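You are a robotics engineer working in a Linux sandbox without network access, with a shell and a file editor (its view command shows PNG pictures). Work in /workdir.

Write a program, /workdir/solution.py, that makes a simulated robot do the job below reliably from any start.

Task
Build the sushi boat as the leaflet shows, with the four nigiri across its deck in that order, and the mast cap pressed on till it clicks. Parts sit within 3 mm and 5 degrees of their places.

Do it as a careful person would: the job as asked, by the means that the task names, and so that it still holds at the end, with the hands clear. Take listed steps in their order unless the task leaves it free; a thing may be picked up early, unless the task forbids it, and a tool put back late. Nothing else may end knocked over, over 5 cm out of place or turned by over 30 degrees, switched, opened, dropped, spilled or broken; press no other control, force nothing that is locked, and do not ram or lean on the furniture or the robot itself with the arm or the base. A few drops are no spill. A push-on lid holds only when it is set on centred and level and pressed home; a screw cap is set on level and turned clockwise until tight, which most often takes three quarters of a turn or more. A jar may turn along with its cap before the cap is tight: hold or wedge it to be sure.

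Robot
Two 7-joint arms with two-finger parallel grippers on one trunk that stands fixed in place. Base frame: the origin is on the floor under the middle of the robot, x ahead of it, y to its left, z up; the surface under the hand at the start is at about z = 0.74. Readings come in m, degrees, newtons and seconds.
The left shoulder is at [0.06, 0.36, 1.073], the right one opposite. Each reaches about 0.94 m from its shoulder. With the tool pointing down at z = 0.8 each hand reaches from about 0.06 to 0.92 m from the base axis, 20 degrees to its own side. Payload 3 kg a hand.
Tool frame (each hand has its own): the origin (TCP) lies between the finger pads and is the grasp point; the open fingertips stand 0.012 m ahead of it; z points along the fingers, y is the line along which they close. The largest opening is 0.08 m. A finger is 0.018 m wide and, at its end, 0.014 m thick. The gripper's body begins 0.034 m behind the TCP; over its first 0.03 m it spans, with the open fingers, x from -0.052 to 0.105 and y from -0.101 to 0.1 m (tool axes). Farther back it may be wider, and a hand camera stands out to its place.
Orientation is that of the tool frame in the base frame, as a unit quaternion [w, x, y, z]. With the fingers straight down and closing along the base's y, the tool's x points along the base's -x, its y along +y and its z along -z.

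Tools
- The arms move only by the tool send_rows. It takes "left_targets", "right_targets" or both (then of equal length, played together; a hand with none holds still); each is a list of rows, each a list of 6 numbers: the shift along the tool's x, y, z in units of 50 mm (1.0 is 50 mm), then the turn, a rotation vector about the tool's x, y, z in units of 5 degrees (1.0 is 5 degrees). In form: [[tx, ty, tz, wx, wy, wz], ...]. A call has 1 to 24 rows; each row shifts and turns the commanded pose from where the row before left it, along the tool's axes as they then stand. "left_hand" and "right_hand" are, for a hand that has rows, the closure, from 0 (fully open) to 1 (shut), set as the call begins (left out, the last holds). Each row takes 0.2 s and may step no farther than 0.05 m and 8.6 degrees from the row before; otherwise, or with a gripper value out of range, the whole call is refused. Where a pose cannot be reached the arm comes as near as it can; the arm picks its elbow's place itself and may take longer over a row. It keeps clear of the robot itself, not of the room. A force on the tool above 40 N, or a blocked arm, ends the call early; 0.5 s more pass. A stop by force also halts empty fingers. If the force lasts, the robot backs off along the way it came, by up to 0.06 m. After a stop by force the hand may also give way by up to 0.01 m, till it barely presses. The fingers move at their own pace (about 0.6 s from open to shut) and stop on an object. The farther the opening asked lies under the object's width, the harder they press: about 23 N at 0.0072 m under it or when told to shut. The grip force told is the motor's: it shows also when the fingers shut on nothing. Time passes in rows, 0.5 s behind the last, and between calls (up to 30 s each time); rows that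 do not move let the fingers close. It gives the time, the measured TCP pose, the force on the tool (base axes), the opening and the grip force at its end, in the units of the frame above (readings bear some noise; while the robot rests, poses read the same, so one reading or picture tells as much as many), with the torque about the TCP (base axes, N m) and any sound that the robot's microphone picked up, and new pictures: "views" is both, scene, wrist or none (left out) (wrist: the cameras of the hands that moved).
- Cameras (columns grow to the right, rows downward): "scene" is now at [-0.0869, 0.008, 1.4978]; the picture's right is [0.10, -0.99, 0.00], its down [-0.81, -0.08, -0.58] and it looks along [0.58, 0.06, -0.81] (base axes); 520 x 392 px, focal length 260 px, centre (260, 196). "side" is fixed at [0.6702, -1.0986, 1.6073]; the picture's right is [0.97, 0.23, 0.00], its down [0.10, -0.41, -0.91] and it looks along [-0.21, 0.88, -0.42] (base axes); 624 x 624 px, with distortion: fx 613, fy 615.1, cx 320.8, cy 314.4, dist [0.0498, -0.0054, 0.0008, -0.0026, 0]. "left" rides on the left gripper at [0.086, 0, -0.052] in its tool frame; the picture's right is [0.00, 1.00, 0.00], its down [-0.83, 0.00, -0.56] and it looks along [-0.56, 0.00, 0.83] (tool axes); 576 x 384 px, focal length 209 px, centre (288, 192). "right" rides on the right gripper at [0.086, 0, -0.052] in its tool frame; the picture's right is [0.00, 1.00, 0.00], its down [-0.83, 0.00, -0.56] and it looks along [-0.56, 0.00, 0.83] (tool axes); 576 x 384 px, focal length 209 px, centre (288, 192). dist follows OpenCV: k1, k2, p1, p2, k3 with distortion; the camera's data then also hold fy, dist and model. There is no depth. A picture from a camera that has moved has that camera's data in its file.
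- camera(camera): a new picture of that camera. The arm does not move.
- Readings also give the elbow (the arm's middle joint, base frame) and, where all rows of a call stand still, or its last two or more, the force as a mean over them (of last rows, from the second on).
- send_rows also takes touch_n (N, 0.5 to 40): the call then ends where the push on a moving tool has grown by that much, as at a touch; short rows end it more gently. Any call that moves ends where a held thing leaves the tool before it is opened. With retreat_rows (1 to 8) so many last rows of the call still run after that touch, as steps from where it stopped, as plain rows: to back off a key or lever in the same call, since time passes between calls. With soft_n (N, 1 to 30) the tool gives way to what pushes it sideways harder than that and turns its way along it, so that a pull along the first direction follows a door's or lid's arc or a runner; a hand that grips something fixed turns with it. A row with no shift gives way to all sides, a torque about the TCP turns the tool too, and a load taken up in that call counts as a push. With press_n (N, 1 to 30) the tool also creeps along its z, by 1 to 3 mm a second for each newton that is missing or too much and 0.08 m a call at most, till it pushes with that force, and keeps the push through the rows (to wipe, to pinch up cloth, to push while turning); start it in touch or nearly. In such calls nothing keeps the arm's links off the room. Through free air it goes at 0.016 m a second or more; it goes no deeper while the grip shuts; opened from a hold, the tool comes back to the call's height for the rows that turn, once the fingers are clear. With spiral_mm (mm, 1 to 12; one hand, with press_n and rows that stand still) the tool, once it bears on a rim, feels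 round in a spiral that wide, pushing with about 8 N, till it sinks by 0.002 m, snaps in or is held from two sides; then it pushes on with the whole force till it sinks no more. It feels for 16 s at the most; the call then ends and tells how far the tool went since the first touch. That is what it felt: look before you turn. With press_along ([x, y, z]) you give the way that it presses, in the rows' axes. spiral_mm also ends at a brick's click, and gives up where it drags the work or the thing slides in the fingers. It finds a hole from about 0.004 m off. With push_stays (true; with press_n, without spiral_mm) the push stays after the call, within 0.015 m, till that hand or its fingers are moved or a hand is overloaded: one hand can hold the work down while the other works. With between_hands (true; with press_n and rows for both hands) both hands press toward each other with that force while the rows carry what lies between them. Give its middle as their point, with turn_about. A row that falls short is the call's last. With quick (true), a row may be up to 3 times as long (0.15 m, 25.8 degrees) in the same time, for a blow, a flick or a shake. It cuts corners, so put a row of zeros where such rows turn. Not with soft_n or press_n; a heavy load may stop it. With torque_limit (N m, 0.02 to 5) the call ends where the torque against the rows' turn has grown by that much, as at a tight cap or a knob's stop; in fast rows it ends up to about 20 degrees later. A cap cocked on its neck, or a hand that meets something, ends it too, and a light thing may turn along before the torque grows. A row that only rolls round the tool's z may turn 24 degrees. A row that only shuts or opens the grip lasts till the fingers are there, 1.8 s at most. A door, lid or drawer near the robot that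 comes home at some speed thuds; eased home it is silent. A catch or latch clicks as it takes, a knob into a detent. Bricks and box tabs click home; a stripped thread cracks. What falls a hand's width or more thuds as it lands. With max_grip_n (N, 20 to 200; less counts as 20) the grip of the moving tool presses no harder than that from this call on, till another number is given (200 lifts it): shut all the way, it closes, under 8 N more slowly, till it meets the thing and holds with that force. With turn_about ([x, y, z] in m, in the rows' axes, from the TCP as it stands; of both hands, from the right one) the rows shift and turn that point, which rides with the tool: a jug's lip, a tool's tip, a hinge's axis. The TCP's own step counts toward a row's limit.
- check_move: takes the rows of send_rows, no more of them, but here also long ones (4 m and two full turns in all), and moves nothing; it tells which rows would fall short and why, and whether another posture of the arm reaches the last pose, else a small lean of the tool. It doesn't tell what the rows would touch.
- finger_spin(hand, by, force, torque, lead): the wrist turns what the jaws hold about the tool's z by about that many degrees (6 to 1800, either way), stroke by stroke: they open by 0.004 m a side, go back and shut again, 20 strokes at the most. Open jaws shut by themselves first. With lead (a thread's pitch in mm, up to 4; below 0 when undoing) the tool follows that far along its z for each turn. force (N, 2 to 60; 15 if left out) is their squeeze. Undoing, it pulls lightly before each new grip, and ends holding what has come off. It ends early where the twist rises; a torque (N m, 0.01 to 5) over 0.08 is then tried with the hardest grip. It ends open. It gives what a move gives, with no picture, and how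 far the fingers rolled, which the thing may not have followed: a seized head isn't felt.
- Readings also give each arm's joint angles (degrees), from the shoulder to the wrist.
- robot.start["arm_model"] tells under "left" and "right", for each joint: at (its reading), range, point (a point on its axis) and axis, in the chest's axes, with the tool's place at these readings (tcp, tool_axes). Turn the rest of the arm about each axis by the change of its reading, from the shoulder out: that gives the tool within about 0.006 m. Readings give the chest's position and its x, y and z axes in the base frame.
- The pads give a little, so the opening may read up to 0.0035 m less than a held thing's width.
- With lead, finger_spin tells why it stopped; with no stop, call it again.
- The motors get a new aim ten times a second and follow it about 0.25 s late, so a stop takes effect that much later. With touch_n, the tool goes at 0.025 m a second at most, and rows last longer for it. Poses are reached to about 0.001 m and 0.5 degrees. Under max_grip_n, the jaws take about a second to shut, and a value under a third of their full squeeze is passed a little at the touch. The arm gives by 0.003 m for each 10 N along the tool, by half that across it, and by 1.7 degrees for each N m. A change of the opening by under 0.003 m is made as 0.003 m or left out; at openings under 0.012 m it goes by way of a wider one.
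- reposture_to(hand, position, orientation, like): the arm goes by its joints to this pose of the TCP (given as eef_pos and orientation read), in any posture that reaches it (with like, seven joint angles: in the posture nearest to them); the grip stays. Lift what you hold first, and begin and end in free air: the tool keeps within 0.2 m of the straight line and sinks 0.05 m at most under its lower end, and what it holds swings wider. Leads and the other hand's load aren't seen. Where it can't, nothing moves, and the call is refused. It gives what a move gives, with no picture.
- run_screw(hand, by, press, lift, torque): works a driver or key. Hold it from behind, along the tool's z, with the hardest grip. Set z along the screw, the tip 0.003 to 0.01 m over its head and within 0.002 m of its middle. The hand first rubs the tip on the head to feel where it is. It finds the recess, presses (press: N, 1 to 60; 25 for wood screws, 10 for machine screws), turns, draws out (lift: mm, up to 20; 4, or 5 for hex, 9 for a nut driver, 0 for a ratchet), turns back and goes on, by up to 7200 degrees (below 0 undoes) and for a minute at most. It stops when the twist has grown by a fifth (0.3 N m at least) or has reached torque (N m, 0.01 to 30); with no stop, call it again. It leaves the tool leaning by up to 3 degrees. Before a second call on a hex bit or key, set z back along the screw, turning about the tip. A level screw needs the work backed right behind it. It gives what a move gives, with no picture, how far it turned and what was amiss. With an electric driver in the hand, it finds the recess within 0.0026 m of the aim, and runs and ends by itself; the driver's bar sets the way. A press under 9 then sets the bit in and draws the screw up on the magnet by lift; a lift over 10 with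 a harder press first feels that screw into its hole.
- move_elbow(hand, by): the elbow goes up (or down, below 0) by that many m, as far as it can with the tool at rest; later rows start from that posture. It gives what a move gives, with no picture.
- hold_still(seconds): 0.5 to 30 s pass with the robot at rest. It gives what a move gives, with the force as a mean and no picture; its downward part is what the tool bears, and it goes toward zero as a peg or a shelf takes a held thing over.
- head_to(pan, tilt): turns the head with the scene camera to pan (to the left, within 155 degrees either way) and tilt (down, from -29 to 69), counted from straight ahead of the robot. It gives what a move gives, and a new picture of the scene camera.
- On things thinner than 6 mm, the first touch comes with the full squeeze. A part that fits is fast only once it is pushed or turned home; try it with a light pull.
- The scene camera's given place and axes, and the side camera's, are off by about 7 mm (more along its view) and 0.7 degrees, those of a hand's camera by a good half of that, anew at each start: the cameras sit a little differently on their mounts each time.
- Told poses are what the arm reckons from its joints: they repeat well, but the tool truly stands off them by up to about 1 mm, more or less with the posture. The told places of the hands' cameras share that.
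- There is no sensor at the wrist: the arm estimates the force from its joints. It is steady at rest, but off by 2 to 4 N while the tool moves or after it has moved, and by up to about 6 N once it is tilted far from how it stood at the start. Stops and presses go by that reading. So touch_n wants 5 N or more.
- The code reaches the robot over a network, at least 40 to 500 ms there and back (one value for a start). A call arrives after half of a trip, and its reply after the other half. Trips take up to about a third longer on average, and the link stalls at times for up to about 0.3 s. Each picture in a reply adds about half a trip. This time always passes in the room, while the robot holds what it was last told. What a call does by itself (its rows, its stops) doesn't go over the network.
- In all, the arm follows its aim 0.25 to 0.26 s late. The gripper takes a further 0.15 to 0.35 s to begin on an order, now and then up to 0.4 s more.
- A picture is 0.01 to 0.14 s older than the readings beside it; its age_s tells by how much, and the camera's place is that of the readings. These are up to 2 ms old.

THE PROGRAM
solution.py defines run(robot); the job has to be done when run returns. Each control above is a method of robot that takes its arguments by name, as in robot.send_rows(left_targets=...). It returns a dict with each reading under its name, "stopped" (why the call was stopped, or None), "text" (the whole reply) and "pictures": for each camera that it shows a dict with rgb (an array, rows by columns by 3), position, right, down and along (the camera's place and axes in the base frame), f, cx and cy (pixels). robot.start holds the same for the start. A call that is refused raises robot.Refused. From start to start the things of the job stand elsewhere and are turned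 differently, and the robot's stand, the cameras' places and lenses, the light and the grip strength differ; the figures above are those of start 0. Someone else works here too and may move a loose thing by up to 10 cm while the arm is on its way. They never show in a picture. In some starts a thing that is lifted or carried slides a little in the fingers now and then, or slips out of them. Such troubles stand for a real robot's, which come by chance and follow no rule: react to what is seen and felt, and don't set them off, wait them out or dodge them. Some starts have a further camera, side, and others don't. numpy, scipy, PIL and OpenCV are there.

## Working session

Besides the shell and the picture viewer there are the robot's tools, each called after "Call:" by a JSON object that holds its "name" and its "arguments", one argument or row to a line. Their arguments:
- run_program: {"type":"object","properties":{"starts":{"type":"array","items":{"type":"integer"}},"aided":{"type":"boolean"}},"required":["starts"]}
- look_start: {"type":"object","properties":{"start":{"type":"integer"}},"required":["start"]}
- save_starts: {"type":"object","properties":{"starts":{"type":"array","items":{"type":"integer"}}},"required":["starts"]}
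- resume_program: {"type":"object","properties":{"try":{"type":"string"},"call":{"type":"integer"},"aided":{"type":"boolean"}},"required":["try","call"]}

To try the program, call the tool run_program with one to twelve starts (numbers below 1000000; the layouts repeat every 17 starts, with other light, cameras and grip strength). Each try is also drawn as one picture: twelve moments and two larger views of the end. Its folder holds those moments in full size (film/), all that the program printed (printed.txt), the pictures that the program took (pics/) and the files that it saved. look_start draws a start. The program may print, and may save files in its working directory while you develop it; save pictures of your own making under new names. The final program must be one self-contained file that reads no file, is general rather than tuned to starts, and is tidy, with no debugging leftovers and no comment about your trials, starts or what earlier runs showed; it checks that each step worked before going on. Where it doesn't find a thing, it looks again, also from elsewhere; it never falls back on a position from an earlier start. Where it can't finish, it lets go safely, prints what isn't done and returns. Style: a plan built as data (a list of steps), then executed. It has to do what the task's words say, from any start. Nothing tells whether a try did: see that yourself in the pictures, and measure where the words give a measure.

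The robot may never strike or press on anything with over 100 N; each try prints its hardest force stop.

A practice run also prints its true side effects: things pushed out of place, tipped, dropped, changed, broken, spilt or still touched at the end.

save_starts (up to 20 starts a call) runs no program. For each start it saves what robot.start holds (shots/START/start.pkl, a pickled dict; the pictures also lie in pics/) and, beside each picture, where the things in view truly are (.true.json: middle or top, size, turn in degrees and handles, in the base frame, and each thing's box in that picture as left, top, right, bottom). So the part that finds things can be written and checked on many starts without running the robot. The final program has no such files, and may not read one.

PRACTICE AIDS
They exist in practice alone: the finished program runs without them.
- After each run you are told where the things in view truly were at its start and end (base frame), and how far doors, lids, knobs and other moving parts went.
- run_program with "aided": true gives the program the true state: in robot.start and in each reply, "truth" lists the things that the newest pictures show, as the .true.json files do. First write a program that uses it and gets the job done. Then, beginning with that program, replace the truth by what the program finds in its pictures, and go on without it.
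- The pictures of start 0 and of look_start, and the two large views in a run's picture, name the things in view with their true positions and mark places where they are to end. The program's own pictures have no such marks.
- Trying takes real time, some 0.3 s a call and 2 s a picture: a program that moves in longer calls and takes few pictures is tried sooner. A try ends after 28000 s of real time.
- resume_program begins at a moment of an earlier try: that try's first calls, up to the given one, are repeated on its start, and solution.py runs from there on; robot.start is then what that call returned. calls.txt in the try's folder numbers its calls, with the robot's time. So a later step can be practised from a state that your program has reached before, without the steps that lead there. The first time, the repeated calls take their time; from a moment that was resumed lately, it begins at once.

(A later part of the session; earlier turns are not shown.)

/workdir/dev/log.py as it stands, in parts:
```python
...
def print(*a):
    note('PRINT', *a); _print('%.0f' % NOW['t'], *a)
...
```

View /workdir/runs/060_start222/film.png

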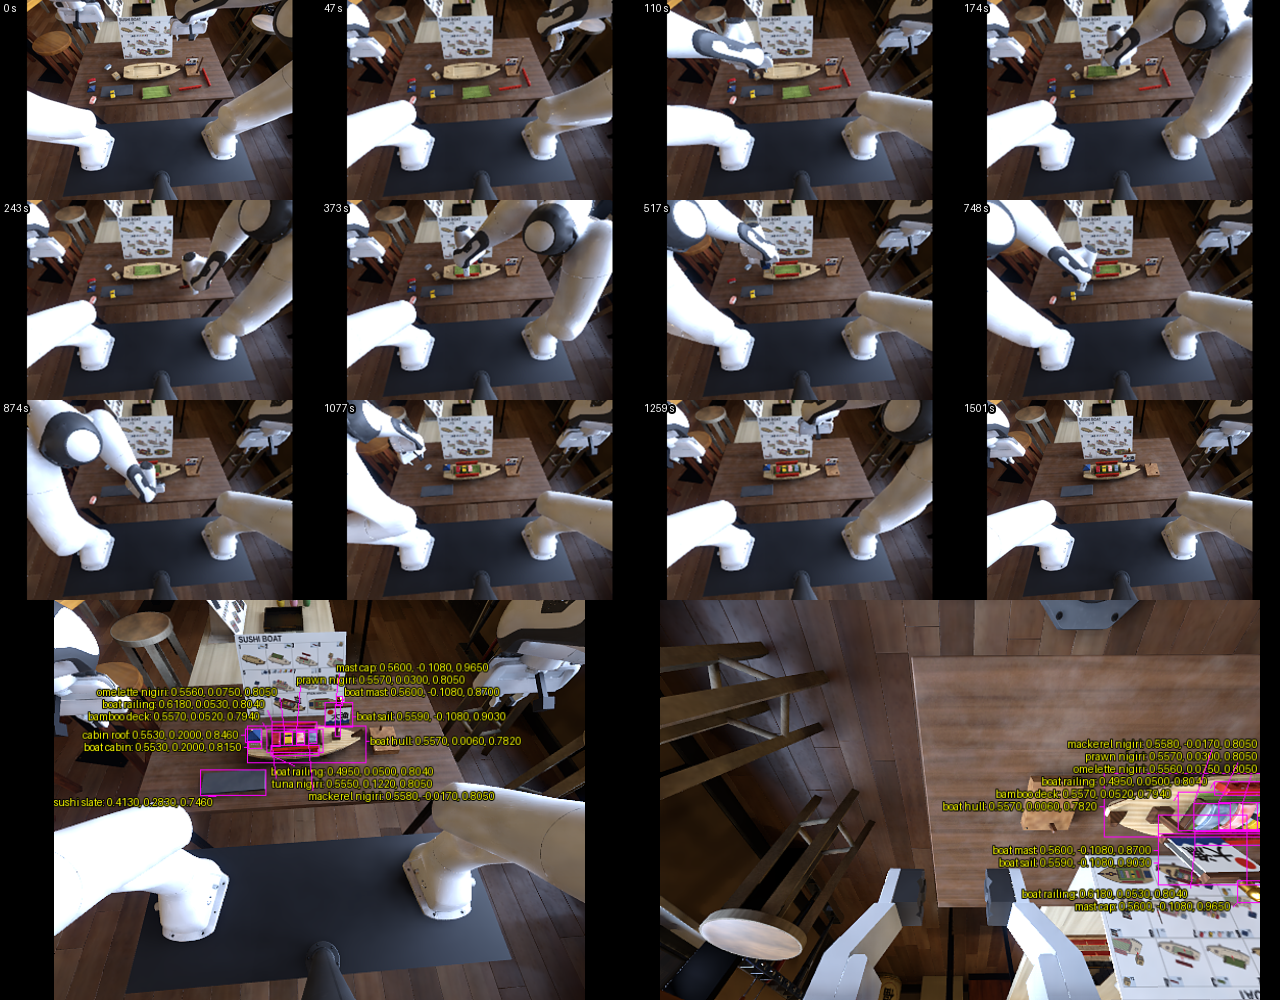

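```bash
cd /workdir && md5sum solution.py dev/final_candidate6.py && wc -l solution.py && cat dev/check.py && ls runs | tail -12
```

```text
71914972a94011ca40f35c679ec7a71a  solution.py
71914972a94011ca40f35c679ec7a71a  dev/final_candidate6.py
2383 solution.py
"""check.py < lines of: start hullx hully yaw, then x y yaw of deck cabin roof rail rail mast sail tuna omelette prawn mackerel cap (mm)"""
import sys,numpy as np
N='deck cabin roof rail rail mast sail tuna omelette prawn mackerel cap'.split(); X=[0,-148,-148,0,0,160,160,-69,-23,23,69,160]
for l in sys.stdin:
    v=np.array(l.split(),float); P=v[4:].reshape(12,3); h=v[1:3]
    a=np.arctan2(*(P[5,:2]-P[1,:2])[::-1]); R=np.array([[np.cos(a),np.sin(a)],[-np.sin(a),np.cos(a)]])
    q=(P[:,:2]-h)@R.T+[46,0]; goal=np.c_[X,np.zeros(12)]; goal[3:5,1]=61.6*np.sign(q[3:5,1]); e=np.linalg.norm(q-goal,axis=1)
    per=np.array([180,90,90,180,180,90,180,180,180,180,180,1e-3]); y=np.abs((P[:,2]-v[3]-0+per/2)%per-per/2)
    print(int(v[0]),'worst %.1f mm (%s), %.0f deg (%s)'%(e.max(),N[e.argmax()],y.max(),N[y.argmax()]))
057_start216
057_start217
058_start210
059_start210
060_start218
060_start219
060_start220
060_start222
060_start223
060_start224
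060_start225
060_start226
```

Call:
{"name": "run_program", "arguments": {
  "starts": [227,228,229,230,231,232,233,234]
}}

```text
start 227: the program ran to its end; ended at 1813 s after 919 calls; force stops 0; side effects: none; picture: runs/061_start227/film.png
truly, at the start (base frame, m): boat hull middle [0.607, -0.034, 0.782], turned -93.0 degrees; bamboo deck middle [0.446, -0.011, 0.754], turned -86.0 degrees; boat cabin middle [0.687, 0.36, 0.763], turned 136.0 degrees; cabin roof middle [0.604, 0.269, 0.756], turned -74.0 degrees; boat railing middle [0.407, -0.296, 0.752], turned -105.0 degrees; boat railing middle [0.477, -0.305, 0.752], turned -78.0 degrees; boat mast middle [0.575, -0.385, 0.834], turned -90.0 degrees; boat sail middle [0.66, -0.347, 0.809], turned -90.0 degrees; tuna nigiri middle [0.395, 0.165, 0.76], turned 102.0 degrees; omelette nigiri middle [0.434, 0.371, 0.763], turned 161.0 degrees; prawn nigiri middle [0.381, 0.273, 0.753], turned 6.0 degrees; mackerel nigiri middle [0.614, 0.44, 0.753], turned 94.0 degrees; mast cap middle [0.729, -0.105, 0.749], turned -156.0 degrees; sushi slate middle [0.445, 0.248, 0.746], turned -82.0 degrees
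truly, at the end (base frame, m): boat hull middle [0.607, -0.034, 0.782], turned -93.0 degrees; bamboo deck middle [0.609, 0.012, 0.794], turned -92.0 degrees; boat cabin middle [0.616, 0.16, 0.815], turned -3.0 degrees; cabin roof middle [0.617, 0.16, 0.846], turned 177.0 degrees; boat railing middle [0.547, 0.015, 0.804], turned -93.0 degrees; boat railing middle [0.671, 0.008, 0.804], turned 87.0 degrees; boat mast middle [0.602, -0.148, 0.87], turned 177.0 degrees; boat sail middle [0.602, -0.149, 0.903], turned -92.0 degrees; tuna nigiri middle [0.612, 0.08, 0.805], turned 87.0 degrees; omelette nigiri middle [0.611, 0.036, 0.805], turned -93.0 degrees; prawn nigiri middle [0.608, -0.011, 0.805], turned 87.0 degrees; mackerel nigiri middle [0.606, -0.058, 0.805], turned -93.0 degrees; mast cap middle [0.602, -0.148, 0.965], turned -163.0 degrees; sushi slate middle [0.445, 0.248, 0.746], turned -82.0 degrees
Setback: missed the omelette

start 228: the program ran to its end; ended at 1609 s after 787 calls; force stops 0; side effects: none; picture: runs/061_start228/film.png
truly, at the start (base frame, m): boat hull middle [0.592, 0.037, 0.782], turned -95.0 degrees; bamboo deck middle [0.394, 0.028, 0.754], turned -89.0 degrees; boat cabin middle [0.712, 0.322, 0.763], turned 161.0 degrees; cabin roof middle [0.554, 0.405, 0.756], turned -81.0 degrees; boat railing middle [0.388, -0.2, 0.752], turned 94.0 degrees; boat railing middle [0.528, -0.424, 0.752], turned -133.0 degrees; boat mast middle [0.525, -0.335, 0.834], turned -90.0 degrees; boat sail middle [0.61, -0.297, 0.809], turned -90.0 degrees; tuna nigiri middle [0.579, 0.495, 0.753], turned -65.0 degrees; omelette nigiri middle [0.395, 0.384, 0.765], turned -79.0 degrees; prawn nigiri middle [0.401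, 0.464, 0.753], turned 57.0 degrees; mackerel nigiri middle [0.356, 0.234, 0.753], turned -150.0 degrees; mast cap middle [0.57, -0.225, 0.749], turned 80.0 degrees; sushi slate middle [0.412, 0.299, 0.746], turned -79.0 degrees; sushi boat leaflet middle [0.848, 0.056, 0.873], turned -92.0 degrees
truly, at the end (base frame, m): boat hull middle [0.592, 0.037, 0.782], turned -95.0 degrees; bamboo deck middle [0.595, 0.083, 0.794], turned 85.0 degrees; boat cabin middle [0.608, 0.231, 0.815], turned -5.0 degrees; cabin roof middle [0.608, 0.231, 0.846], turned -95.0 degrees; boat railing middle [0.657, 0.077, 0.804], turned 85.0 degrees; boat railing middle [0.535, 0.088, 0.804], turned -95.0 degrees; boat mast middle [0.582, -0.077, 0.87], turned -95.0 degrees; boat sail middle [0.582, -0.077, 0.903], turned -95.0 degrees; tuna nigiri middle [0.602, 0.152, 0.805], turned -95.0 degrees; omelette nigiri middle [0.597, 0.108, 0.805], turned -95.0 degrees; prawn nigiri middle [0.594, 0.06, 0.805], turned 85.0 degrees; mackerel nigiri middle [0.589, 0.014, 0.805], turned 86.0 degrees; mast cap middle [0.582, -0.077, 0.965], turned -10.0 degrees; sushi slate middle [0.412, 0.299, 0.746], turned -79.0 degrees
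Setback: stopped in row 2 (right hand): the held thing left the tool; the commanded pose is now the measured one

start 229: the program ran to its end; ended at 1441 s after 831 calls; force stops 0; side effects: none; picture: runs/061_start229/film.png
truly, at the start (base frame, m): boat hull middle [0.625, 0.108, 0.782], turned 87.0 degrees; bamboo deck middle [0.453, 0.06, 0.754], turned -93.0 degrees; boat cabin middle [0.714, 0.416, 0.763], turned 43.0 degrees; cabin roof middle [0.583, 0.539, 0.756], turned -123.0 degrees; boat railing middle [0.376, 0.067, 0.752], turned 91.0 degrees; boat railing middle [0.535, -0.331, 0.752], turned -177.0 degrees; boat mast middle [0.575, -0.235, 0.834], turned -90.0 degrees; boat sail middle [0.66, -0.197, 0.809], turned -90.0 degrees; tuna nigiri middle [0.55, 0.453, 0.753], turned 22.0 degrees; omelette nigiri middle [0.48, 0.55, 0.765], turned 66.0 degrees; prawn nigiri middle [0.359, 0.364, 0.754], turned 132.0 degrees; mackerel nigiri middle [0.392, 0.486, 0.76], turned -124.0 degrees; mast cap middle [0.447, -0.143, 0.749], turned 44.0 degrees; sushi slate middle [0.446, 0.441, 0.746], turned -100.0 degrees; sushi boat leaflet middle [0.868, 0.184, 0.873], turned -90.0 degrees
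truly, at the end (base frame, m): boat hull middle [0.625, 0.108, 0.782], turned 87.0 degrees; bamboo deck middle [0.622, 0.063, 0.794], turned -93.0 degrees; boat cabin middle [0.614, -0.086, 0.815], turned -3.0 degrees; cabin roof middle [0.614, -0.086, 0.846], turned 87.0 degrees; boat railing middle [0.561, 0.066, 0.804], turned 87.0 degrees; boat railing middle [0.684, 0.059, 0.804], turned 87.0 degrees; boat mast middle [0.631, 0.222, 0.87], turned 87.0 degrees; boat sail middle [0.631, 0.223, 0.903], turned -93.0 degrees; tuna nigiri middle [0.618, -0.007, 0.805], turned 87.0 degrees; omelette nigiri middle [0.621, 0.039, 0.805], turned 87.0 degrees; prawn nigiri middle [0.624, 0.085, 0.805], turned -93.0 degrees; mackerel nigiri middle [0.626, 0.131, 0.805], turned 87.0 degrees; mast cap middle [0.631, 0.222, 0.965], turned -147.0 degrees; sushi slate middle [0.446, 0.441, 0.746], turned -100.0 degrees

start 230: the program ran to its end; ended at 1560 s after 777 calls; force stops 1, the hardest at 40 N; side effects: none; picture: runs/061_start230/film.png
truly, at the start (base frame, m): boat hull middle [0.508, -0.026, 0.782], turned -92.0 degrees; bamboo deck middle [0.338, -0.013, 0.754], turned -103.0 degrees; boat cabin middle [0.649, 0.39, 0.763], turned -65.0 degrees; cabin roof middle [0.315, 0.415, 0.756], turned -178.0 degrees; boat railing middle [0.303, -0.366, 0.752], turned -76.0 degrees; boat railing middle [0.389, -0.274, 0.752], turned -98.0 degrees; boat mast middle [0.475, -0.385, 0.834], turned -90.0 degrees; boat sail middle [0.56, -0.347, 0.809], turned -90.0 degrees; tuna nigiri middle [0.431, 0.405, 0.753], turned 87.0 degrees; omelette nigiri middle [0.352, 0.198, 0.765], turned 112.0 degrees; prawn nigiri middle [0.283, 0.255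, 0.753], turned -168.0 degrees; mackerel nigiri middle [0.598, 0.26, 0.753], turned 14.0 degrees; mast cap middle [0.636, 0.034, 0.749], turned -151.0 degrees; sushi slate middle [0.36, 0.25, 0.746], turned -90.0 degrees; sushi boat leaflet middle [0.79, 0.03, 0.873], turned -89.0 degrees
truly, at the end (base frame, m): boat hull middle [0.509, -0.028, 0.782], turned -93.0 degrees; bamboo deck middle [0.511, 0.017, 0.794], turned 87.0 degrees; boat cabin middle [0.518, 0.166, 0.815], turned -93.0 degrees; cabin roof middle [0.517, 0.166, 0.846], turned -92.0 degrees; boat railing middle [0.45, 0.021, 0.804], turned -92.0 degrees; boat railing middle [0.573, 0.015, 0.804], turned -93.0 degrees; boat mast middle [0.504, -0.142, 0.87], turned 87.0 degrees; boat sail middle [0.504, -0.142, 0.903], turned -93.0 degrees; tuna nigiri middle [0.515, 0.087, 0.805], turned -93.0 degrees; omelette nigiri middle [0.513, 0.04, 0.805], turned 87.0 degrees; prawn nigiri middle [0.51, -0.006, 0.805], turned -93.0 degrees; mackerel nigiri middle [0.507, -0.051, 0.805], turned 88.0 degrees; mast cap middle [0.504, -0.142, 0.965], turned -134.0 degrees; sushi slate middle [0.36, 0.25, 0.746], turned -90.0 degrees
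Setback: the deck did not go home

start 231: the program ran to its end; ended at 1655 s after 736 calls; force stops 0; side effects: none; picture: runs/061_start231/film.png
truly, at the start (base frame, m): boat hull middle [0.555, 0.074, 0.782], turned -90.0 degrees; bamboo deck middle [0.397, 0.109, 0.754], turned 92.0 degrees; boat cabin middle [0.56, 0.353, 0.763], turned 10.0 degrees; cabin roof middle [0.533, 0.514, 0.756], turned 99.0 degrees; boat railing middle [0.361, -0.234, 0.752], turned -58.0 degrees; boat railing middle [0.677, -0.033, 0.752], turned -97.0 degrees; boat mast middle [0.525, -0.285, 0.834], turned -90.0 degrees; boat sail middle [0.61, -0.247, 0.809], turned -90.0 degrees; tuna nigiri middle [0.463, 0.365, 0.761], turned 62.0 degrees; omelette nigiri middle [0.633, 0.467, 0.753], turned -32.0 degrees; prawn nigiri middle [0.379, 0.356, 0.765], turned 121.0 degrees; mackerel nigiri middle [0.348, 0.466, 0.753], turned 13.0 degrees; sushi slate middle [0.402, 0.355, 0.746], turned -97.0 degrees; sushi boat leaflet middle [0.842, 0.134, 0.873], turned -99.0 degrees
truly, at the end (base frame, m): boat hull middle [0.555, 0.074, 0.782], turned -90.0 degrees; bamboo deck middle [0.555, 0.12, 0.794], turned -90.0 degrees; boat cabin middle [0.555, 0.268, 0.815], turned -90.0 degrees; cabin roof middle [0.556, 0.268, 0.846], turned 180.0 degrees; boat railing middle [0.493, 0.12, 0.804], turned 90.0 degrees; boat railing middle [0.617, 0.121, 0.804], turned -90.0 degrees; boat mast middle [0.555, -0.04, 0.87], turned -180.0 degrees; boat sail middle [0.555, -0.041, 0.903], turned -90.0 degrees; tuna nigiri middle [0.555, 0.189, 0.805], turned 90.0 degrees; omelette nigiri middle [0.555, 0.143, 0.805], turned -90.0 degrees; prawn nigiri middle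 [0.555, 0.097, 0.805], turned 90.0 degrees; mackerel nigiri middle [0.555, 0.052, 0.805], turned -90.0 degrees; sushi slate middle [0.402, 0.355, 0.746], turned -97.0 degrees
Setback: stopped in row 6 (right hand): the force on the tool changed by as much as was asked; the commanded pose now lies on the row's line, as far along as the tool got

start 232: the program ran to its end; ended at 1617 s after 859 calls; force stops 1, the hardest at 40 N; side effects: none; picture: runs/061_start232/film.png
truly, at the start (base frame, m): boat hull middle [0.545, -0.039, 0.782], turned -94.0 degrees; bamboo deck middle [0.323, -0.015, 0.754], turned -85.0 degrees; boat cabin middle [0.473, 0.296, 0.763], turned -7.0 degrees; cabin roof middle [0.636, 0.282, 0.756], turned 54.0 degrees; boat railing middle [0.399, -0.284, 0.752], turned -86.0 degrees; boat railing middle [0.341, -0.256, 0.752], turned 80.0 degrees; boat mast middle [0.475, -0.385, 0.834], turned -90.0 degrees; boat sail middle [0.56, -0.347, 0.809], turned -90.0 degrees; tuna nigiri middle [0.339, 0.43, 0.753], turned 43.0 degrees; omelette nigiri middle [0.498, 0.423, 0.753], turned 166.0 degrees; prawn nigiri middle [0.374, 0.143, 0.765], turned 172.0 degrees; mackerel nigiri middle [0.329, 0.178, 0.765], turned -168.0 degrees; mast cap middle [0.462, -0.44, 0.749], turned -44.0 degrees; sushi boat leaflet middle [0.789, -0.007, 0.873], turned -84.0 degrees; sushi slate middle [0.365, 0.26, 0.746], turned -99.0 degrees
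truly, at the end (base frame, m): boat hull middle [0.545, -0.039, 0.782], turned -94.0 degrees; bamboo deck middle [0.548, 0.006, 0.794], turned 86.0 degrees; boat cabin middle [0.559, 0.155, 0.815], turned -4.0 degrees; cabin roof middle [0.559, 0.155, 0.846], turned 176.0 degrees; boat railing middle [0.61, 0.002, 0.804], turned -94.0 degrees; boat railing middle [0.487, 0.012, 0.804], turned 86.0 degrees; boat mast middle [0.537, -0.153, 0.87], turned 176.0 degrees; boat sail middle [0.536, -0.153, 0.903], turned -94.0 degrees; tuna nigiri middle [0.554, 0.076, 0.805], turned 86.0 degrees; omelette nigiri middle [0.55, 0.03, 0.805], turned 86.0 degrees; prawn nigiri middle [0.547, -0.016, 0.805], turned -94.0 degrees; mackerel nigiri middle [0.544, -0.062, 0.805], turned -94.0 degrees; mast cap middle [0.537, -0.153, 0.965], turned -34.0 degrees; sushi slate middle [0.365, 0.26, 0.746], turned -99.0 degrees
Setback: the omelette has slipped

start 233: the program ran to its end; ended at 1721 s after 810 calls; force stops 0; side effects: none; picture: runs/061_start233/film.png
truly, at the start (base frame, m): boat hull middle [0.505, 0.024, 0.782], turned -90.0 degrees; bamboo deck middle [0.343, 0.052, 0.754], turned -97.0 degrees; boat cabin middle [0.635, 0.281, 0.763], turned -43.0 degrees; cabin roof middle [0.61, 0.47, 0.756], turned -8.0 degrees; boat railing middle [0.326, -0.152, 0.752], turned -56.0 degrees; boat railing middle [0.368, -0.353, 0.752], turned 50.0 degrees; boat mast middle [0.475, -0.335, 0.834], turned -90.0 degrees; boat sail middle [0.56, -0.297, 0.809], turned -90.0 degrees; tuna nigiri middle [0.385, 0.34, 0.765], turned 83.0 degrees; omelette nigiri middle [0.3, 0.361, 0.76], turned -127.0 degrees; prawn nigiri middle [0.29,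 0.262, 0.753], turned -3.0 degrees; mackerel nigiri middle [0.464, 0.366, 0.753], turned -50.0 degrees; mast cap middle [0.635, -0.03, 0.749], turned -165.0 degrees; sushi boat leaflet middle [0.775, -0.046, 0.873], turned -92.0 degrees; sushi slate middle [0.36, 0.3, 0.746], turned -90.0 degrees
truly, at the end (base frame, m): boat hull middle [0.505, 0.024, 0.782], turned -90.0 degrees; bamboo deck middle [0.506, 0.07, 0.794], turned 90.0 degrees; boat cabin middle [0.505, 0.218, 0.815], turned 90.0 degrees; cabin roof middle [0.506, 0.218, 0.846], turned 90.0 degrees; boat railing middle [0.567, 0.07, 0.804], turned 90.0 degrees; boat railing middle [0.444, 0.07, 0.804], turned 90.0 degrees; boat mast middle [0.505, -0.09, 0.87], turned 90.0 degrees; boat sail middle [0.505, -0.09, 0.903], turned -90.0 degrees; tuna nigiri middle [0.505, 0.139, 0.805], turned 90.0 degrees; omelette nigiri middle [0.505, 0.094, 0.805], turned 90.0 degrees; prawn nigiri middle [0.505, 0.048, 0.805], turned 90.0 degrees; mackerel nigiri middle [0.505, 0.003, 0.805], turned -90.0 degrees; mast cap middle [0.505, -0.09, 0.965], turned 5.0 degrees; sushi slate middle [0.36, 0.3, 0.746], turned -90.0 degrees
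Setback: found no free way
Setback: found no free way
Setback: found no free way

start 234: the program ran to its end; ended at 2422 s after 1082 calls; force stops 0; side effects: none; picture: runs/061_start234/film.png
truly, at the start (base frame, m): boat hull middle [0.531, 0.057, 0.782], turned -94.0 degrees; bamboo deck middle [0.351, 0.06, 0.754], turned -79.0 degrees; boat cabin middle [0.449, 0.476, 0.763], turned 77.0 degrees; cabin roof middle [0.658, 0.438, 0.756], turned -173.0 degrees; boat railing middle [0.635, -0.357, 0.752], turned 28.0 degrees; boat railing middle [0.388, -0.263, 0.752], turned 110.0 degrees; boat mast middle [0.475, -0.285, 0.834], turned -90.0 degrees; boat sail middle [0.56, -0.247, 0.809], turned -90.0 degrees; tuna nigiri middle [0.431, 0.332, 0.753], turned -43.0 degrees; omelette nigiri middle [0.283, 0.282, 0.753], turned -178.0 degrees; prawn nigiri middle [0.607, 0.346, 0.753], turned -40.0 degrees; mackerel nigiri middle [0.354, 0.501, 0.753], turned 17.0 degrees; sushi slate middle [0.351, 0.321, 0.746], turned -92.0 degrees; sushi boat leaflet middle [0.788, 0.026, 0.873], turned -95.0 degrees
truly, at the end (base frame, m): boat hull middle [0.531, 0.057, 0.782], turned -94.0 degrees; bamboo deck middle [0.535, 0.102, 0.794], turned 85.0 degrees; boat cabin middle [0.547, 0.25, 0.815], turned 86.0 degrees; cabin roof middle [0.547, 0.25, 0.846], turned -94.0 degrees; boat railing middle [0.596, 0.098, 0.804], turned 85.0 degrees; boat railing middle [0.474, 0.108, 0.804], turned 85.0 degrees; boat mast middle [0.522, -0.056, 0.87], turned -4.0 degrees; boat sail middle [0.522, -0.057, 0.903], turned -94.0 degrees; tuna nigiri middle [0.54, 0.172, 0.805], turned 86.0 degrees; omelette nigiri middle [0.537, 0.125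, 0.805], turned -95.0 degrees; prawn nigiri middle [0.533, 0.081, 0.805], turned -94.0 degrees; mackerel nigiri middle [0.53, 0.034, 0.805], turned -95.0 degrees; sushi slate middle [0.351, 0.321, 0.746], turned -92.0 degrees
```

```bash
cd /workdir && md5sum solution.py && for s in 227 228 229 230 231 232 233 234; do echo "== $s"; cat runs/061_start$s/printed.txt; echo "clicks: $(grep -ci click runs/061_start$s/calls.txt)"; done; ls runs/061_start231 runs/061_start231/film
python dev/check.py <<'E'
227 607 -34 -93 609 12 -92 616 160 -3 617 160 177 547 15 -93 671 8 87 602 -148 177 602 -149 -92 612 80 87 611 36 -93 608 -11 87 606 -58 -93 602 -148 -163
228 592 37 -95 595 83 85 608 231 -5 608 231 -95 657 77 85 535 88 -95 582 -77 -95 582 -77 -95 602 152 -95 597 108 -95 594 60 85 589 14 86 582 -77 -10
229 625 108 87 622 63 -93 614 -86 -3 614 -86 87 561 66 87 684 59 87 631 222 87 631 223 -93 618 -7 87 621 39 87 624 85 -93 626 131 87 631 222 -147
230 509 -28 -93 511 17 87 518 166 -93 517 166 -92 450 21 -92 573 15 -93 504 -142 87 504 -142 -93 515 87 -93 513 40 87 510 -6 -93 507 -51 88 504 -142 -134
231 555 74 -90 555 120 -90 555 268 -90 556 268 180 493 120 90 617 121 -90 555 -40 -180 555 -41 -90 555 189 90 555 143 -90 555 97 90 555 52 -90 555 -40 0
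232 545 -39 -94 548 6 86 559 155 -4 559 155 176 610 2 -94 487 12 86 537 -153 176 536 -153 -94 554 76 86 550 30 86 547 -16 -94 544 -62 -94 537 -153 -34
233 505 24 -90 506 70 90 505 218 90 506 218 90 567 70 90 444 70 90 505 -90 90 505 -90 -90 505 139 90 505 94 90 505 48 90 505 3 -90 505 -90 5
234 531 57 -94 535 102 85 547 250 86 547 250 -94 596 98 85 474 108 85 522 -56 -4 522 -57 -94 540 172 86 537 125 -95 533 81 -94 530 34 -95 522 -56 0
E
echo "(231, 234: cap not in the truth list, the mast's place stands in for it here)"
```

```text
71914972a94011ca40f35c679ec7a71a  solution.py
== 227
Setback: missed the omelette
clicks: 0
== 228
Setback: stopped in row 2 (right hand): the held thing left the tool; the commanded pose is now the measured one
clicks: 0
== 229
clicks: 0
== 230
Setback: the deck did not go home
clicks: 0
== 231
Setback: stopped in row 6 (right hand): the force on the tool changed by as much as was asked; the commanded pose now lies on the row's line, as far along as the tool got
clicks: 0
== 232
Setback: the omelette has slipped
clicks: 0
== 233
Setback: found no free way
Setback: found no free way
Setback: found no free way
clicks: 0
== 234
clicks: 0
runs/061_start231:
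calls.txt
film
film.png
pics
printed.txt
solution.py

runs/061_start231/film:
00_0s.png
01_53s.png
02_118s.png
03_192s.png
04_272s.png
05_420s.png
06_575s.png
07_841s.png
08_983s.png
09_1208s.png
10_1410s.png
11_1655s.png
227 worst 1.4 mm (omelette), 1 deg (deck)
228 worst 2.4 mm (omelette), 1 deg (mackerel)
229 worst 1.2 mm (sail), 0 deg (cap)
230 worst 1.3 mm (omelette), 1 deg (roof)
231 worst 1.1 mm (rail), 0 deg (cap)
232 worst 0.9 mm (deck), 0 deg (cap)
233 worst 2.0 mm (mackerel), 0 deg (cap)
234 worst 1.1 mm (prawn), 1 deg (deck)
(231, 234: cap not in the truth list, the mast's place stands in for it here)
```

View /workdir/runs/061_start231/film.png

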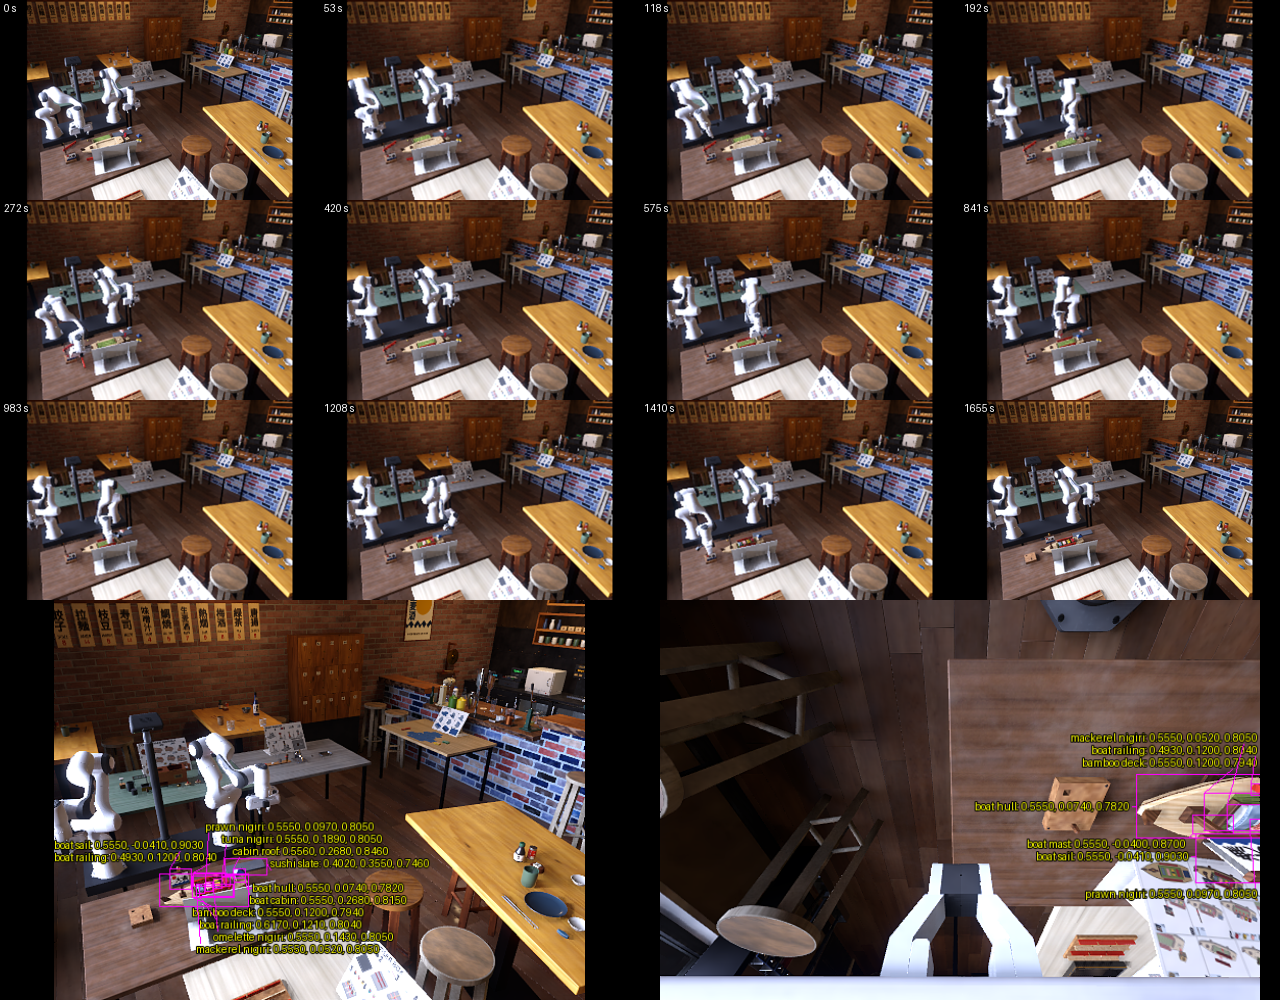

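View /workdir/runs/061_start234/film.png

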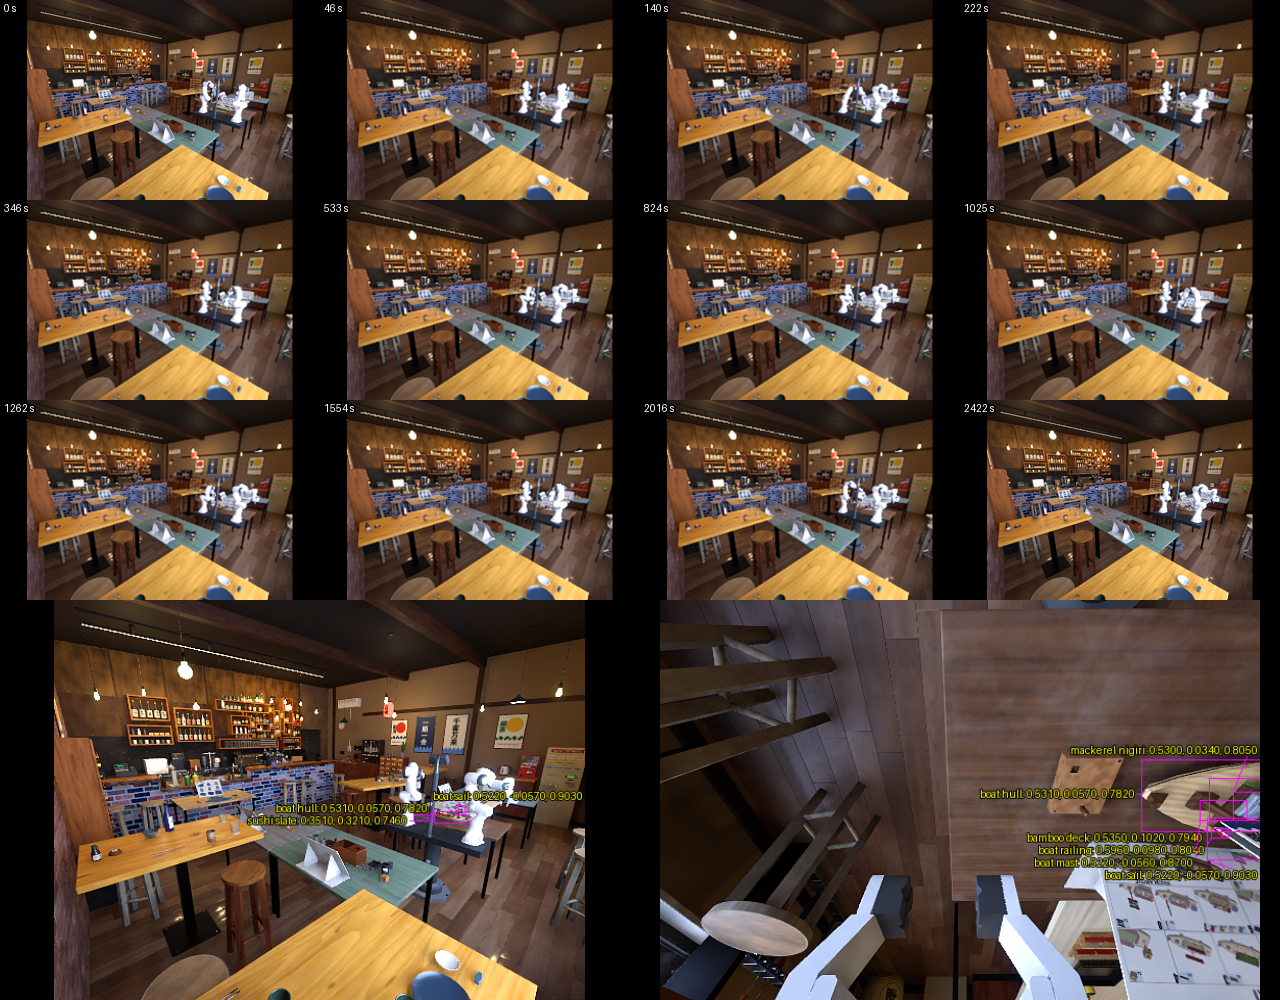

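```bash
cd /workdir && for s in 231 234; do echo "== $s"; tail -22 runs/061_start$s/calls.txt | cut -c1-200; ls runs/061_start$s/pics | grep png | tail -8; done; cat dev/tile.py; grep -n -i "click" solution.py
```

```text
== 231
715 1601.5 s send_rows
716 1603.8 s send_rows
717 1605.6 s send_rows
718 1607.3 s send_rows
719 1609.5 s send_rows
720 1612.5 s send_rows
721 1615.5 s send_rows
722 1618.5 s send_rows
723 1621.0 s send_rows
724 1624.0 s reposture_to
725 1625.6 s send_rows
726 1628.2 s reposture_to
727 1629.8 s send_rows
728 1631.0 s send_rows
729 1634.4 s reposture_to
730 1636.0 s send_rows
731 1637.4 s send_rows
732 1642.8 s reposture_to
733 1644.3 s send_rows
734 1645.5 s send_rows
735 1653.4 s reposture_to
736 1655.1 s send_rows
759_left.png
764_left.png
770_right.png
772_right.png
774_right.png
789_left.png
792_left.png
795_left.png
== 234
1061 2369.2 s send_rows
1062 2371.4 s send_rows
1063 2373.3 s send_rows
1064 2374.4 s send_rows
1065 2376.6 s send_rows
1066 2377.6 s send_rows
1067 2379.8 s send_rows
1068 2380.9 s send_rows
1069 2386.0 s reposture_to
1070 2387.6 s send_rows
1071 2388.6 s send_rows
1072 2391.9 s reposture_to
1073 2393.4 s send_rows
1074 2394.5 s send_rows
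1075 2397.9 s reposture_to
1076 2399.5 s send_rows
1077 2400.5 s send_rows
1078 2407.8 s reposture_to
1079 2409.2 s send_rows
1080 2410.3 s send_rows
1081 2420.2 s reposture_to
1082 2421.6 s send_rows
973_left.png
976_left.png
979_left.png
982_left.png
985_left.png
988_left.png
992_left.png
997_right.png
import sys,cv2,numpy as np
d=sys.argv[1]; ims=[]
for n in sys.argv[2:]:
    import glob
    f=glob.glob(f'/workdir/runs/{d}/pics/{n}_*.png')[0]
    im=cv2.imread(f); cv2.putText(im,n,(5,20),0,0.7,(0,255,255),2); ims.append(im)
while len(ims)%3: ims.append(ims[0]*0)
cv2.imwrite('/workdir/v/tile.png',np.vstack([np.hstack(ims[i:i+3]) for i in range(0,len(ims),3)]))
2283:        arm, sound = self.arm_near(middle), {'cap'} if self.clicked else set()
2320:        """Presses on the cap's tip with the shut fingers, harder and harder, till it clicks."""
2337:                if touched and not self.clicked:
2340:            return self.clicked
2342:        self.persist(lambda: self.clicked or attempt(), tries=5)
2345:    def clicked(self):
```

```bash
cd /workdir && sed -n 2270,2383p solution.py; ls runs/061_start234/pics | grep png | sort -n | tail -9; python - <<'E'
import cv2,glob,numpy as np,os
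rows=[]
for s in (231,234):
    fs=sorted(glob.glob(f'/workdir/runs/061_start{s}/pics/*.png'),key=lambda f:int(os.path.basename(f).split('_')[0]))[-3:]
    ims=[]
    for f in fs:
        im=cv2.resize(cv2.imread(f),(576,384)); cv2.putText(im,f'{s} '+os.path.basename(f),(5,20),0,0.6,(0,255,255),2); ims.append(im)
    rows.append(np.hstack(ims))
cv2.imwrite('/workdir/v/last_231_234.png',np.vstack(rows))
E
```

```text
    def stays(self, step, arm, views):
        """Whether a part that was built in is in its place: by these pictures, or else by more from all round."""
        thing = self.scene[step.part]
        for distance in (None, 0.21, 0.18):
            with suppress(Setback):
                if self.in_place(step, arm, self.look_round(arm, thing.middle, distance) if distance else views):
                    return True
        self.scene.built = [part for part in self.scene.built if part is not thing]
        return False

    def undone(self, steps):
        """Those of the steps whose parts have left their places. What bears a part that is in place is so, too."""
        middle = apply(self.scene['hull'].pose, (-0.04, 0, 0))
        arm, sound = self.arm_near(middle), {'cap'} if self.clicked else set()
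        views = self.look_round(arm, middle, 0.24)
        for step in reversed(steps):
            if step.part in sound or self.stays(step, arm, views):
                sound |= {step.part, step.on}
        return [step for step in steps if step.part not in sound]

    def mend(self, steps):
        """Builds in again what has come undone of these steps, and tells whether nothing had."""
        undone = self.undone(steps)
        for step in reversed(undone):
            thing = self.scene[step.part]
            self.search(thing, self.arm_near(thing.middle), thing.middle)
            if step is not undone[0] and thing.shape.lowest(thing.pose) > TABLE + 0.02:
                self.persist(lambda: self.carry(step, direct=False))
        for step in undone:
            self.build_in(step)
        return not undone

    # ---- the steps

    def build_in(self, step):
        for later in self.shut_in(step):
            self.persist(lambda: self.carry(later, direct=False))
        try:
            self.persist(lambda: self.carry(step), tries=8)
        except Setback:
            self.let_go()
            self.inspect(step)
            self.persist(lambda: self.carry(step))

    def inspect(self, step):
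        """Looks over all that was built in before this step, and mends it if need be."""
        steps = [earlier for earlier in PLAN[:PLAN.index(step)] if earlier.action is Builder.build_in]
        self.persist(lambda: self.mend(steps), tries=5)

    def press_home(self, step):
        """Presses on the cap's tip with the shut fingers, harder and harder, till it clicks."""
        cap = self.scene[step.part]
        on_tip = grips((0, 0, cap.shape.high[2] / MM + 12), 0)

        def attempt():
            found = holds(cap, self.goal(step), on_tip, self.arms, self.scene.obstacles(cap), ROOMS_TO_LEAVE)
            if not found:
                raise Setback('found no way to press the cap')
            arm = found[0].arm
            seat = inverse(self.goal(step)) @ found[0].tool
            if not self.stays(step, arm, self.look_near(arm, found[0].tool, 0.025)):
                return self.build_in(step)
            self.go(arm, raised(self.goal(step) @ seat, 0.025))
            arm.set_fingers(0)
            arm.settle(raised(self.goal(step) @ seat, 0.006))
            touched = not arm.move(raised(arm.aim, -0.014), 0.002, touch=6)
            for force in (12, 18, 24, 30):
                if touched and not self.clicked:
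                    arm.press(force)
            arm.move(raised(self.goal(step) @ seat, 0.04), 0.01)
            return self.clicked

        self.persist(lambda: self.clicked or attempt(), tries=5)

    @property
    def clicked(self):
        return any('snap' in arm.sounds for arm in self.arms)

    def let_go(self):
        """Sets down whatever is still held, and takes the hands away."""
        for arm in self.arms:
            with suppress(Setback):
                self.persist(lambda: not arm.load or self.park(arm), tries=4)
            with suppress(Setback):
                self.persist(lambda: not arm.load or self.shed(arm), tries=3)
            with suppress(Setback):
                self.persist(lambda: arm.at_home or self.withdraw(arm), tries=5)


PLAN = [
    Step(Builder.survey),
    Step(Builder.build_in, 'deck', (0, 0, -12), depth=12, push=10),
    Step(Builder.build_in, RAILINGS[0], (0, PIN_Y, 0), depth=10, push=12),
    Step(Builder.build_in, RAILINGS[1], (0, -PIN_Y, 0), depth=10, push=12),
    Step(Builder.build_in, 'cabin', (PEG, 0, 0), depth=10, push=8),
    Step(Builder.build_in, 'roof', (PEG, 0, 38), depth=8, push=8, on='cabin'),
    *(Step(Builder.build_in, name, (x, 0, 0), on='deck') for name, x in zip(NIGIRI, (-69, -23, 23, 69))),
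    Step(Builder.build_in, 'mast', (SOCKET, 0, -12), depth=26, push=9),
    Step(Builder.build_in, 'sail', (0, 0, 80), depth=101, push=8, on='mast'),
    Step(Builder.build_in, 'cap', (0, 0, 93), depth=8, on='sail'),
    Step(Builder.press_home, 'cap', (0, 0, 93), depth=8, on='sail'),
    Step(Builder.inspect),
]


def run(robot):
    builder = Builder(robot)
    for number, step in enumerate(PLAN):
        try:
            step.action(builder, step)
        except Setback as setback:
            print(f'Stopped: {setback}. Not done:', ', '.join(map(str, PLAN[number:])))
            break
    builder.let_go()
1127_left.png
1130_left.png
1134_left.png
1136_left.png
1138_left.png
1141_left.png
1144_left.png
1147_left.png
1150_left.png
```

View /workdir/v/last_231_234.png

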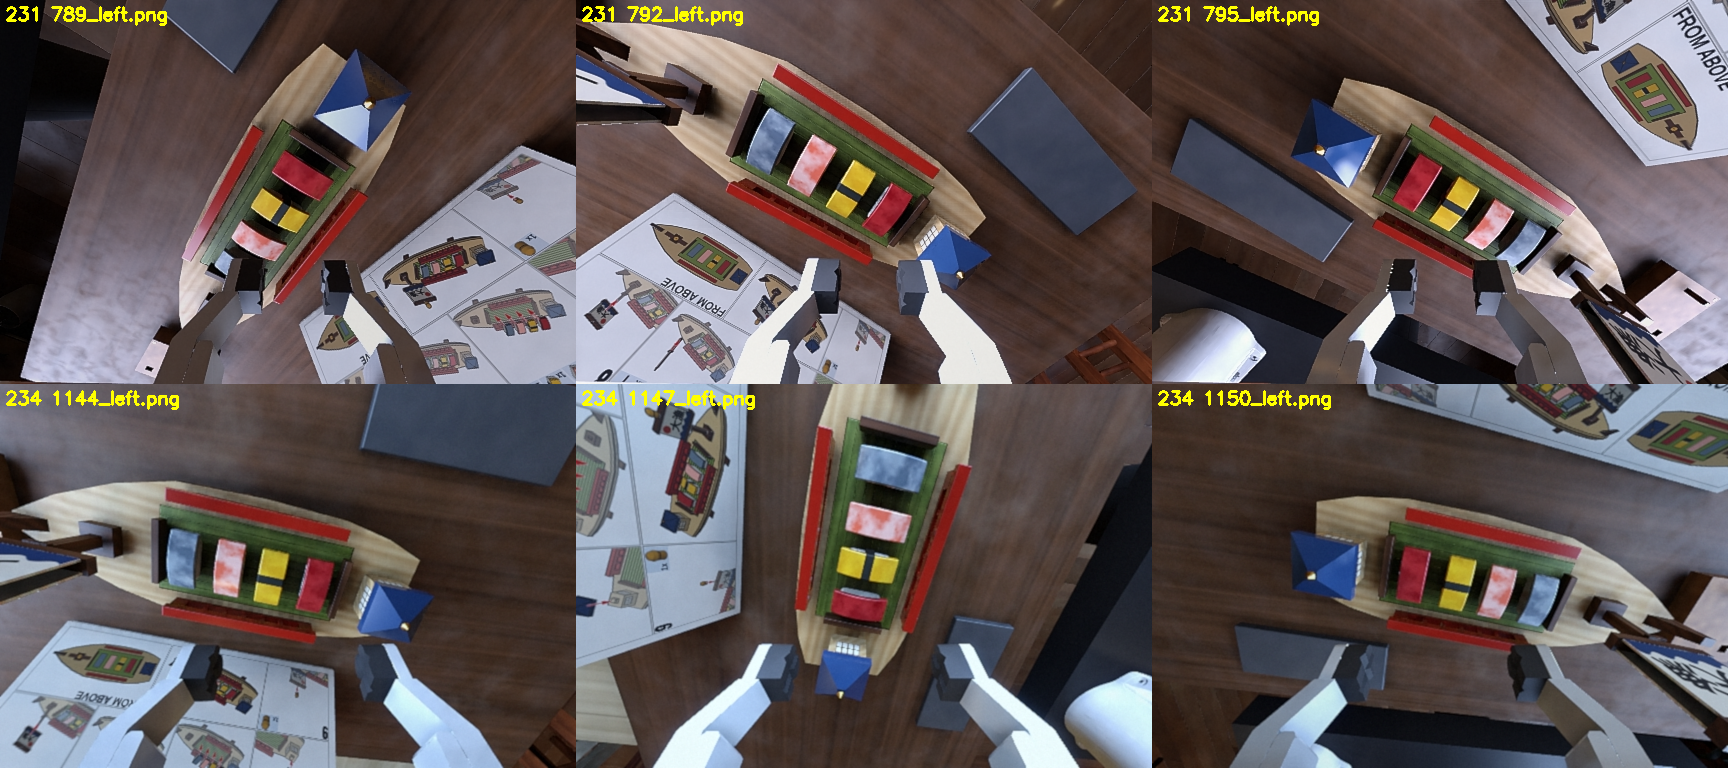

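```bash
cd /workdir && python - <<'E'
import cv2,glob,numpy as np,os
rows=[]
for s in (231,234):
    fs=sorted(glob.glob(f'/workdir/runs/061_start{s}/pics/*.png'),key=lambda f:int(os.path.basename(f).split('_')[0]))[-6:-3]
    ims=[]
    for f in fs:
        im=cv2.resize(cv2.imread(f),(576,384)); cv2.putText(im,f'{s} '+os.path.basename(f),(5,20),0,0.6,(0,255,255),2); ims.append(im)
    rows.append(np.hstack(ims))
cv2.imwrite('/workdir/v/cap_231_234.png',np.vstack(rows))
ims=[]
for s,(cx,cy) in ((231,(0.25,0.66)),(234,(0.74,0.53))):
    f=sorted(glob.glob(f'/workdir/runs/061_start{s}/film/*.png'))[-1]
    im=cv2.imread(f); h,w=im.shape[:2]; print(f,im.shape)
    r=int(0.11*w); x,y=int(cx*w),int(cy*h)
    ims.append(cv2.resize(im[max(0,y-r):y+r,max(0,x-r):x+r],(600,600),interpolation=cv2.INTER_CUBIC))
cv2.imwrite('/workdir/v/end_231_234.png',np.hstack(ims))
E
```

```text
/workdir/runs/061_start231/film/11_1655s.png (400, 640, 3)
/workdir/runs/061_start234/film/11_2422s.png (400, 640, 3)
```

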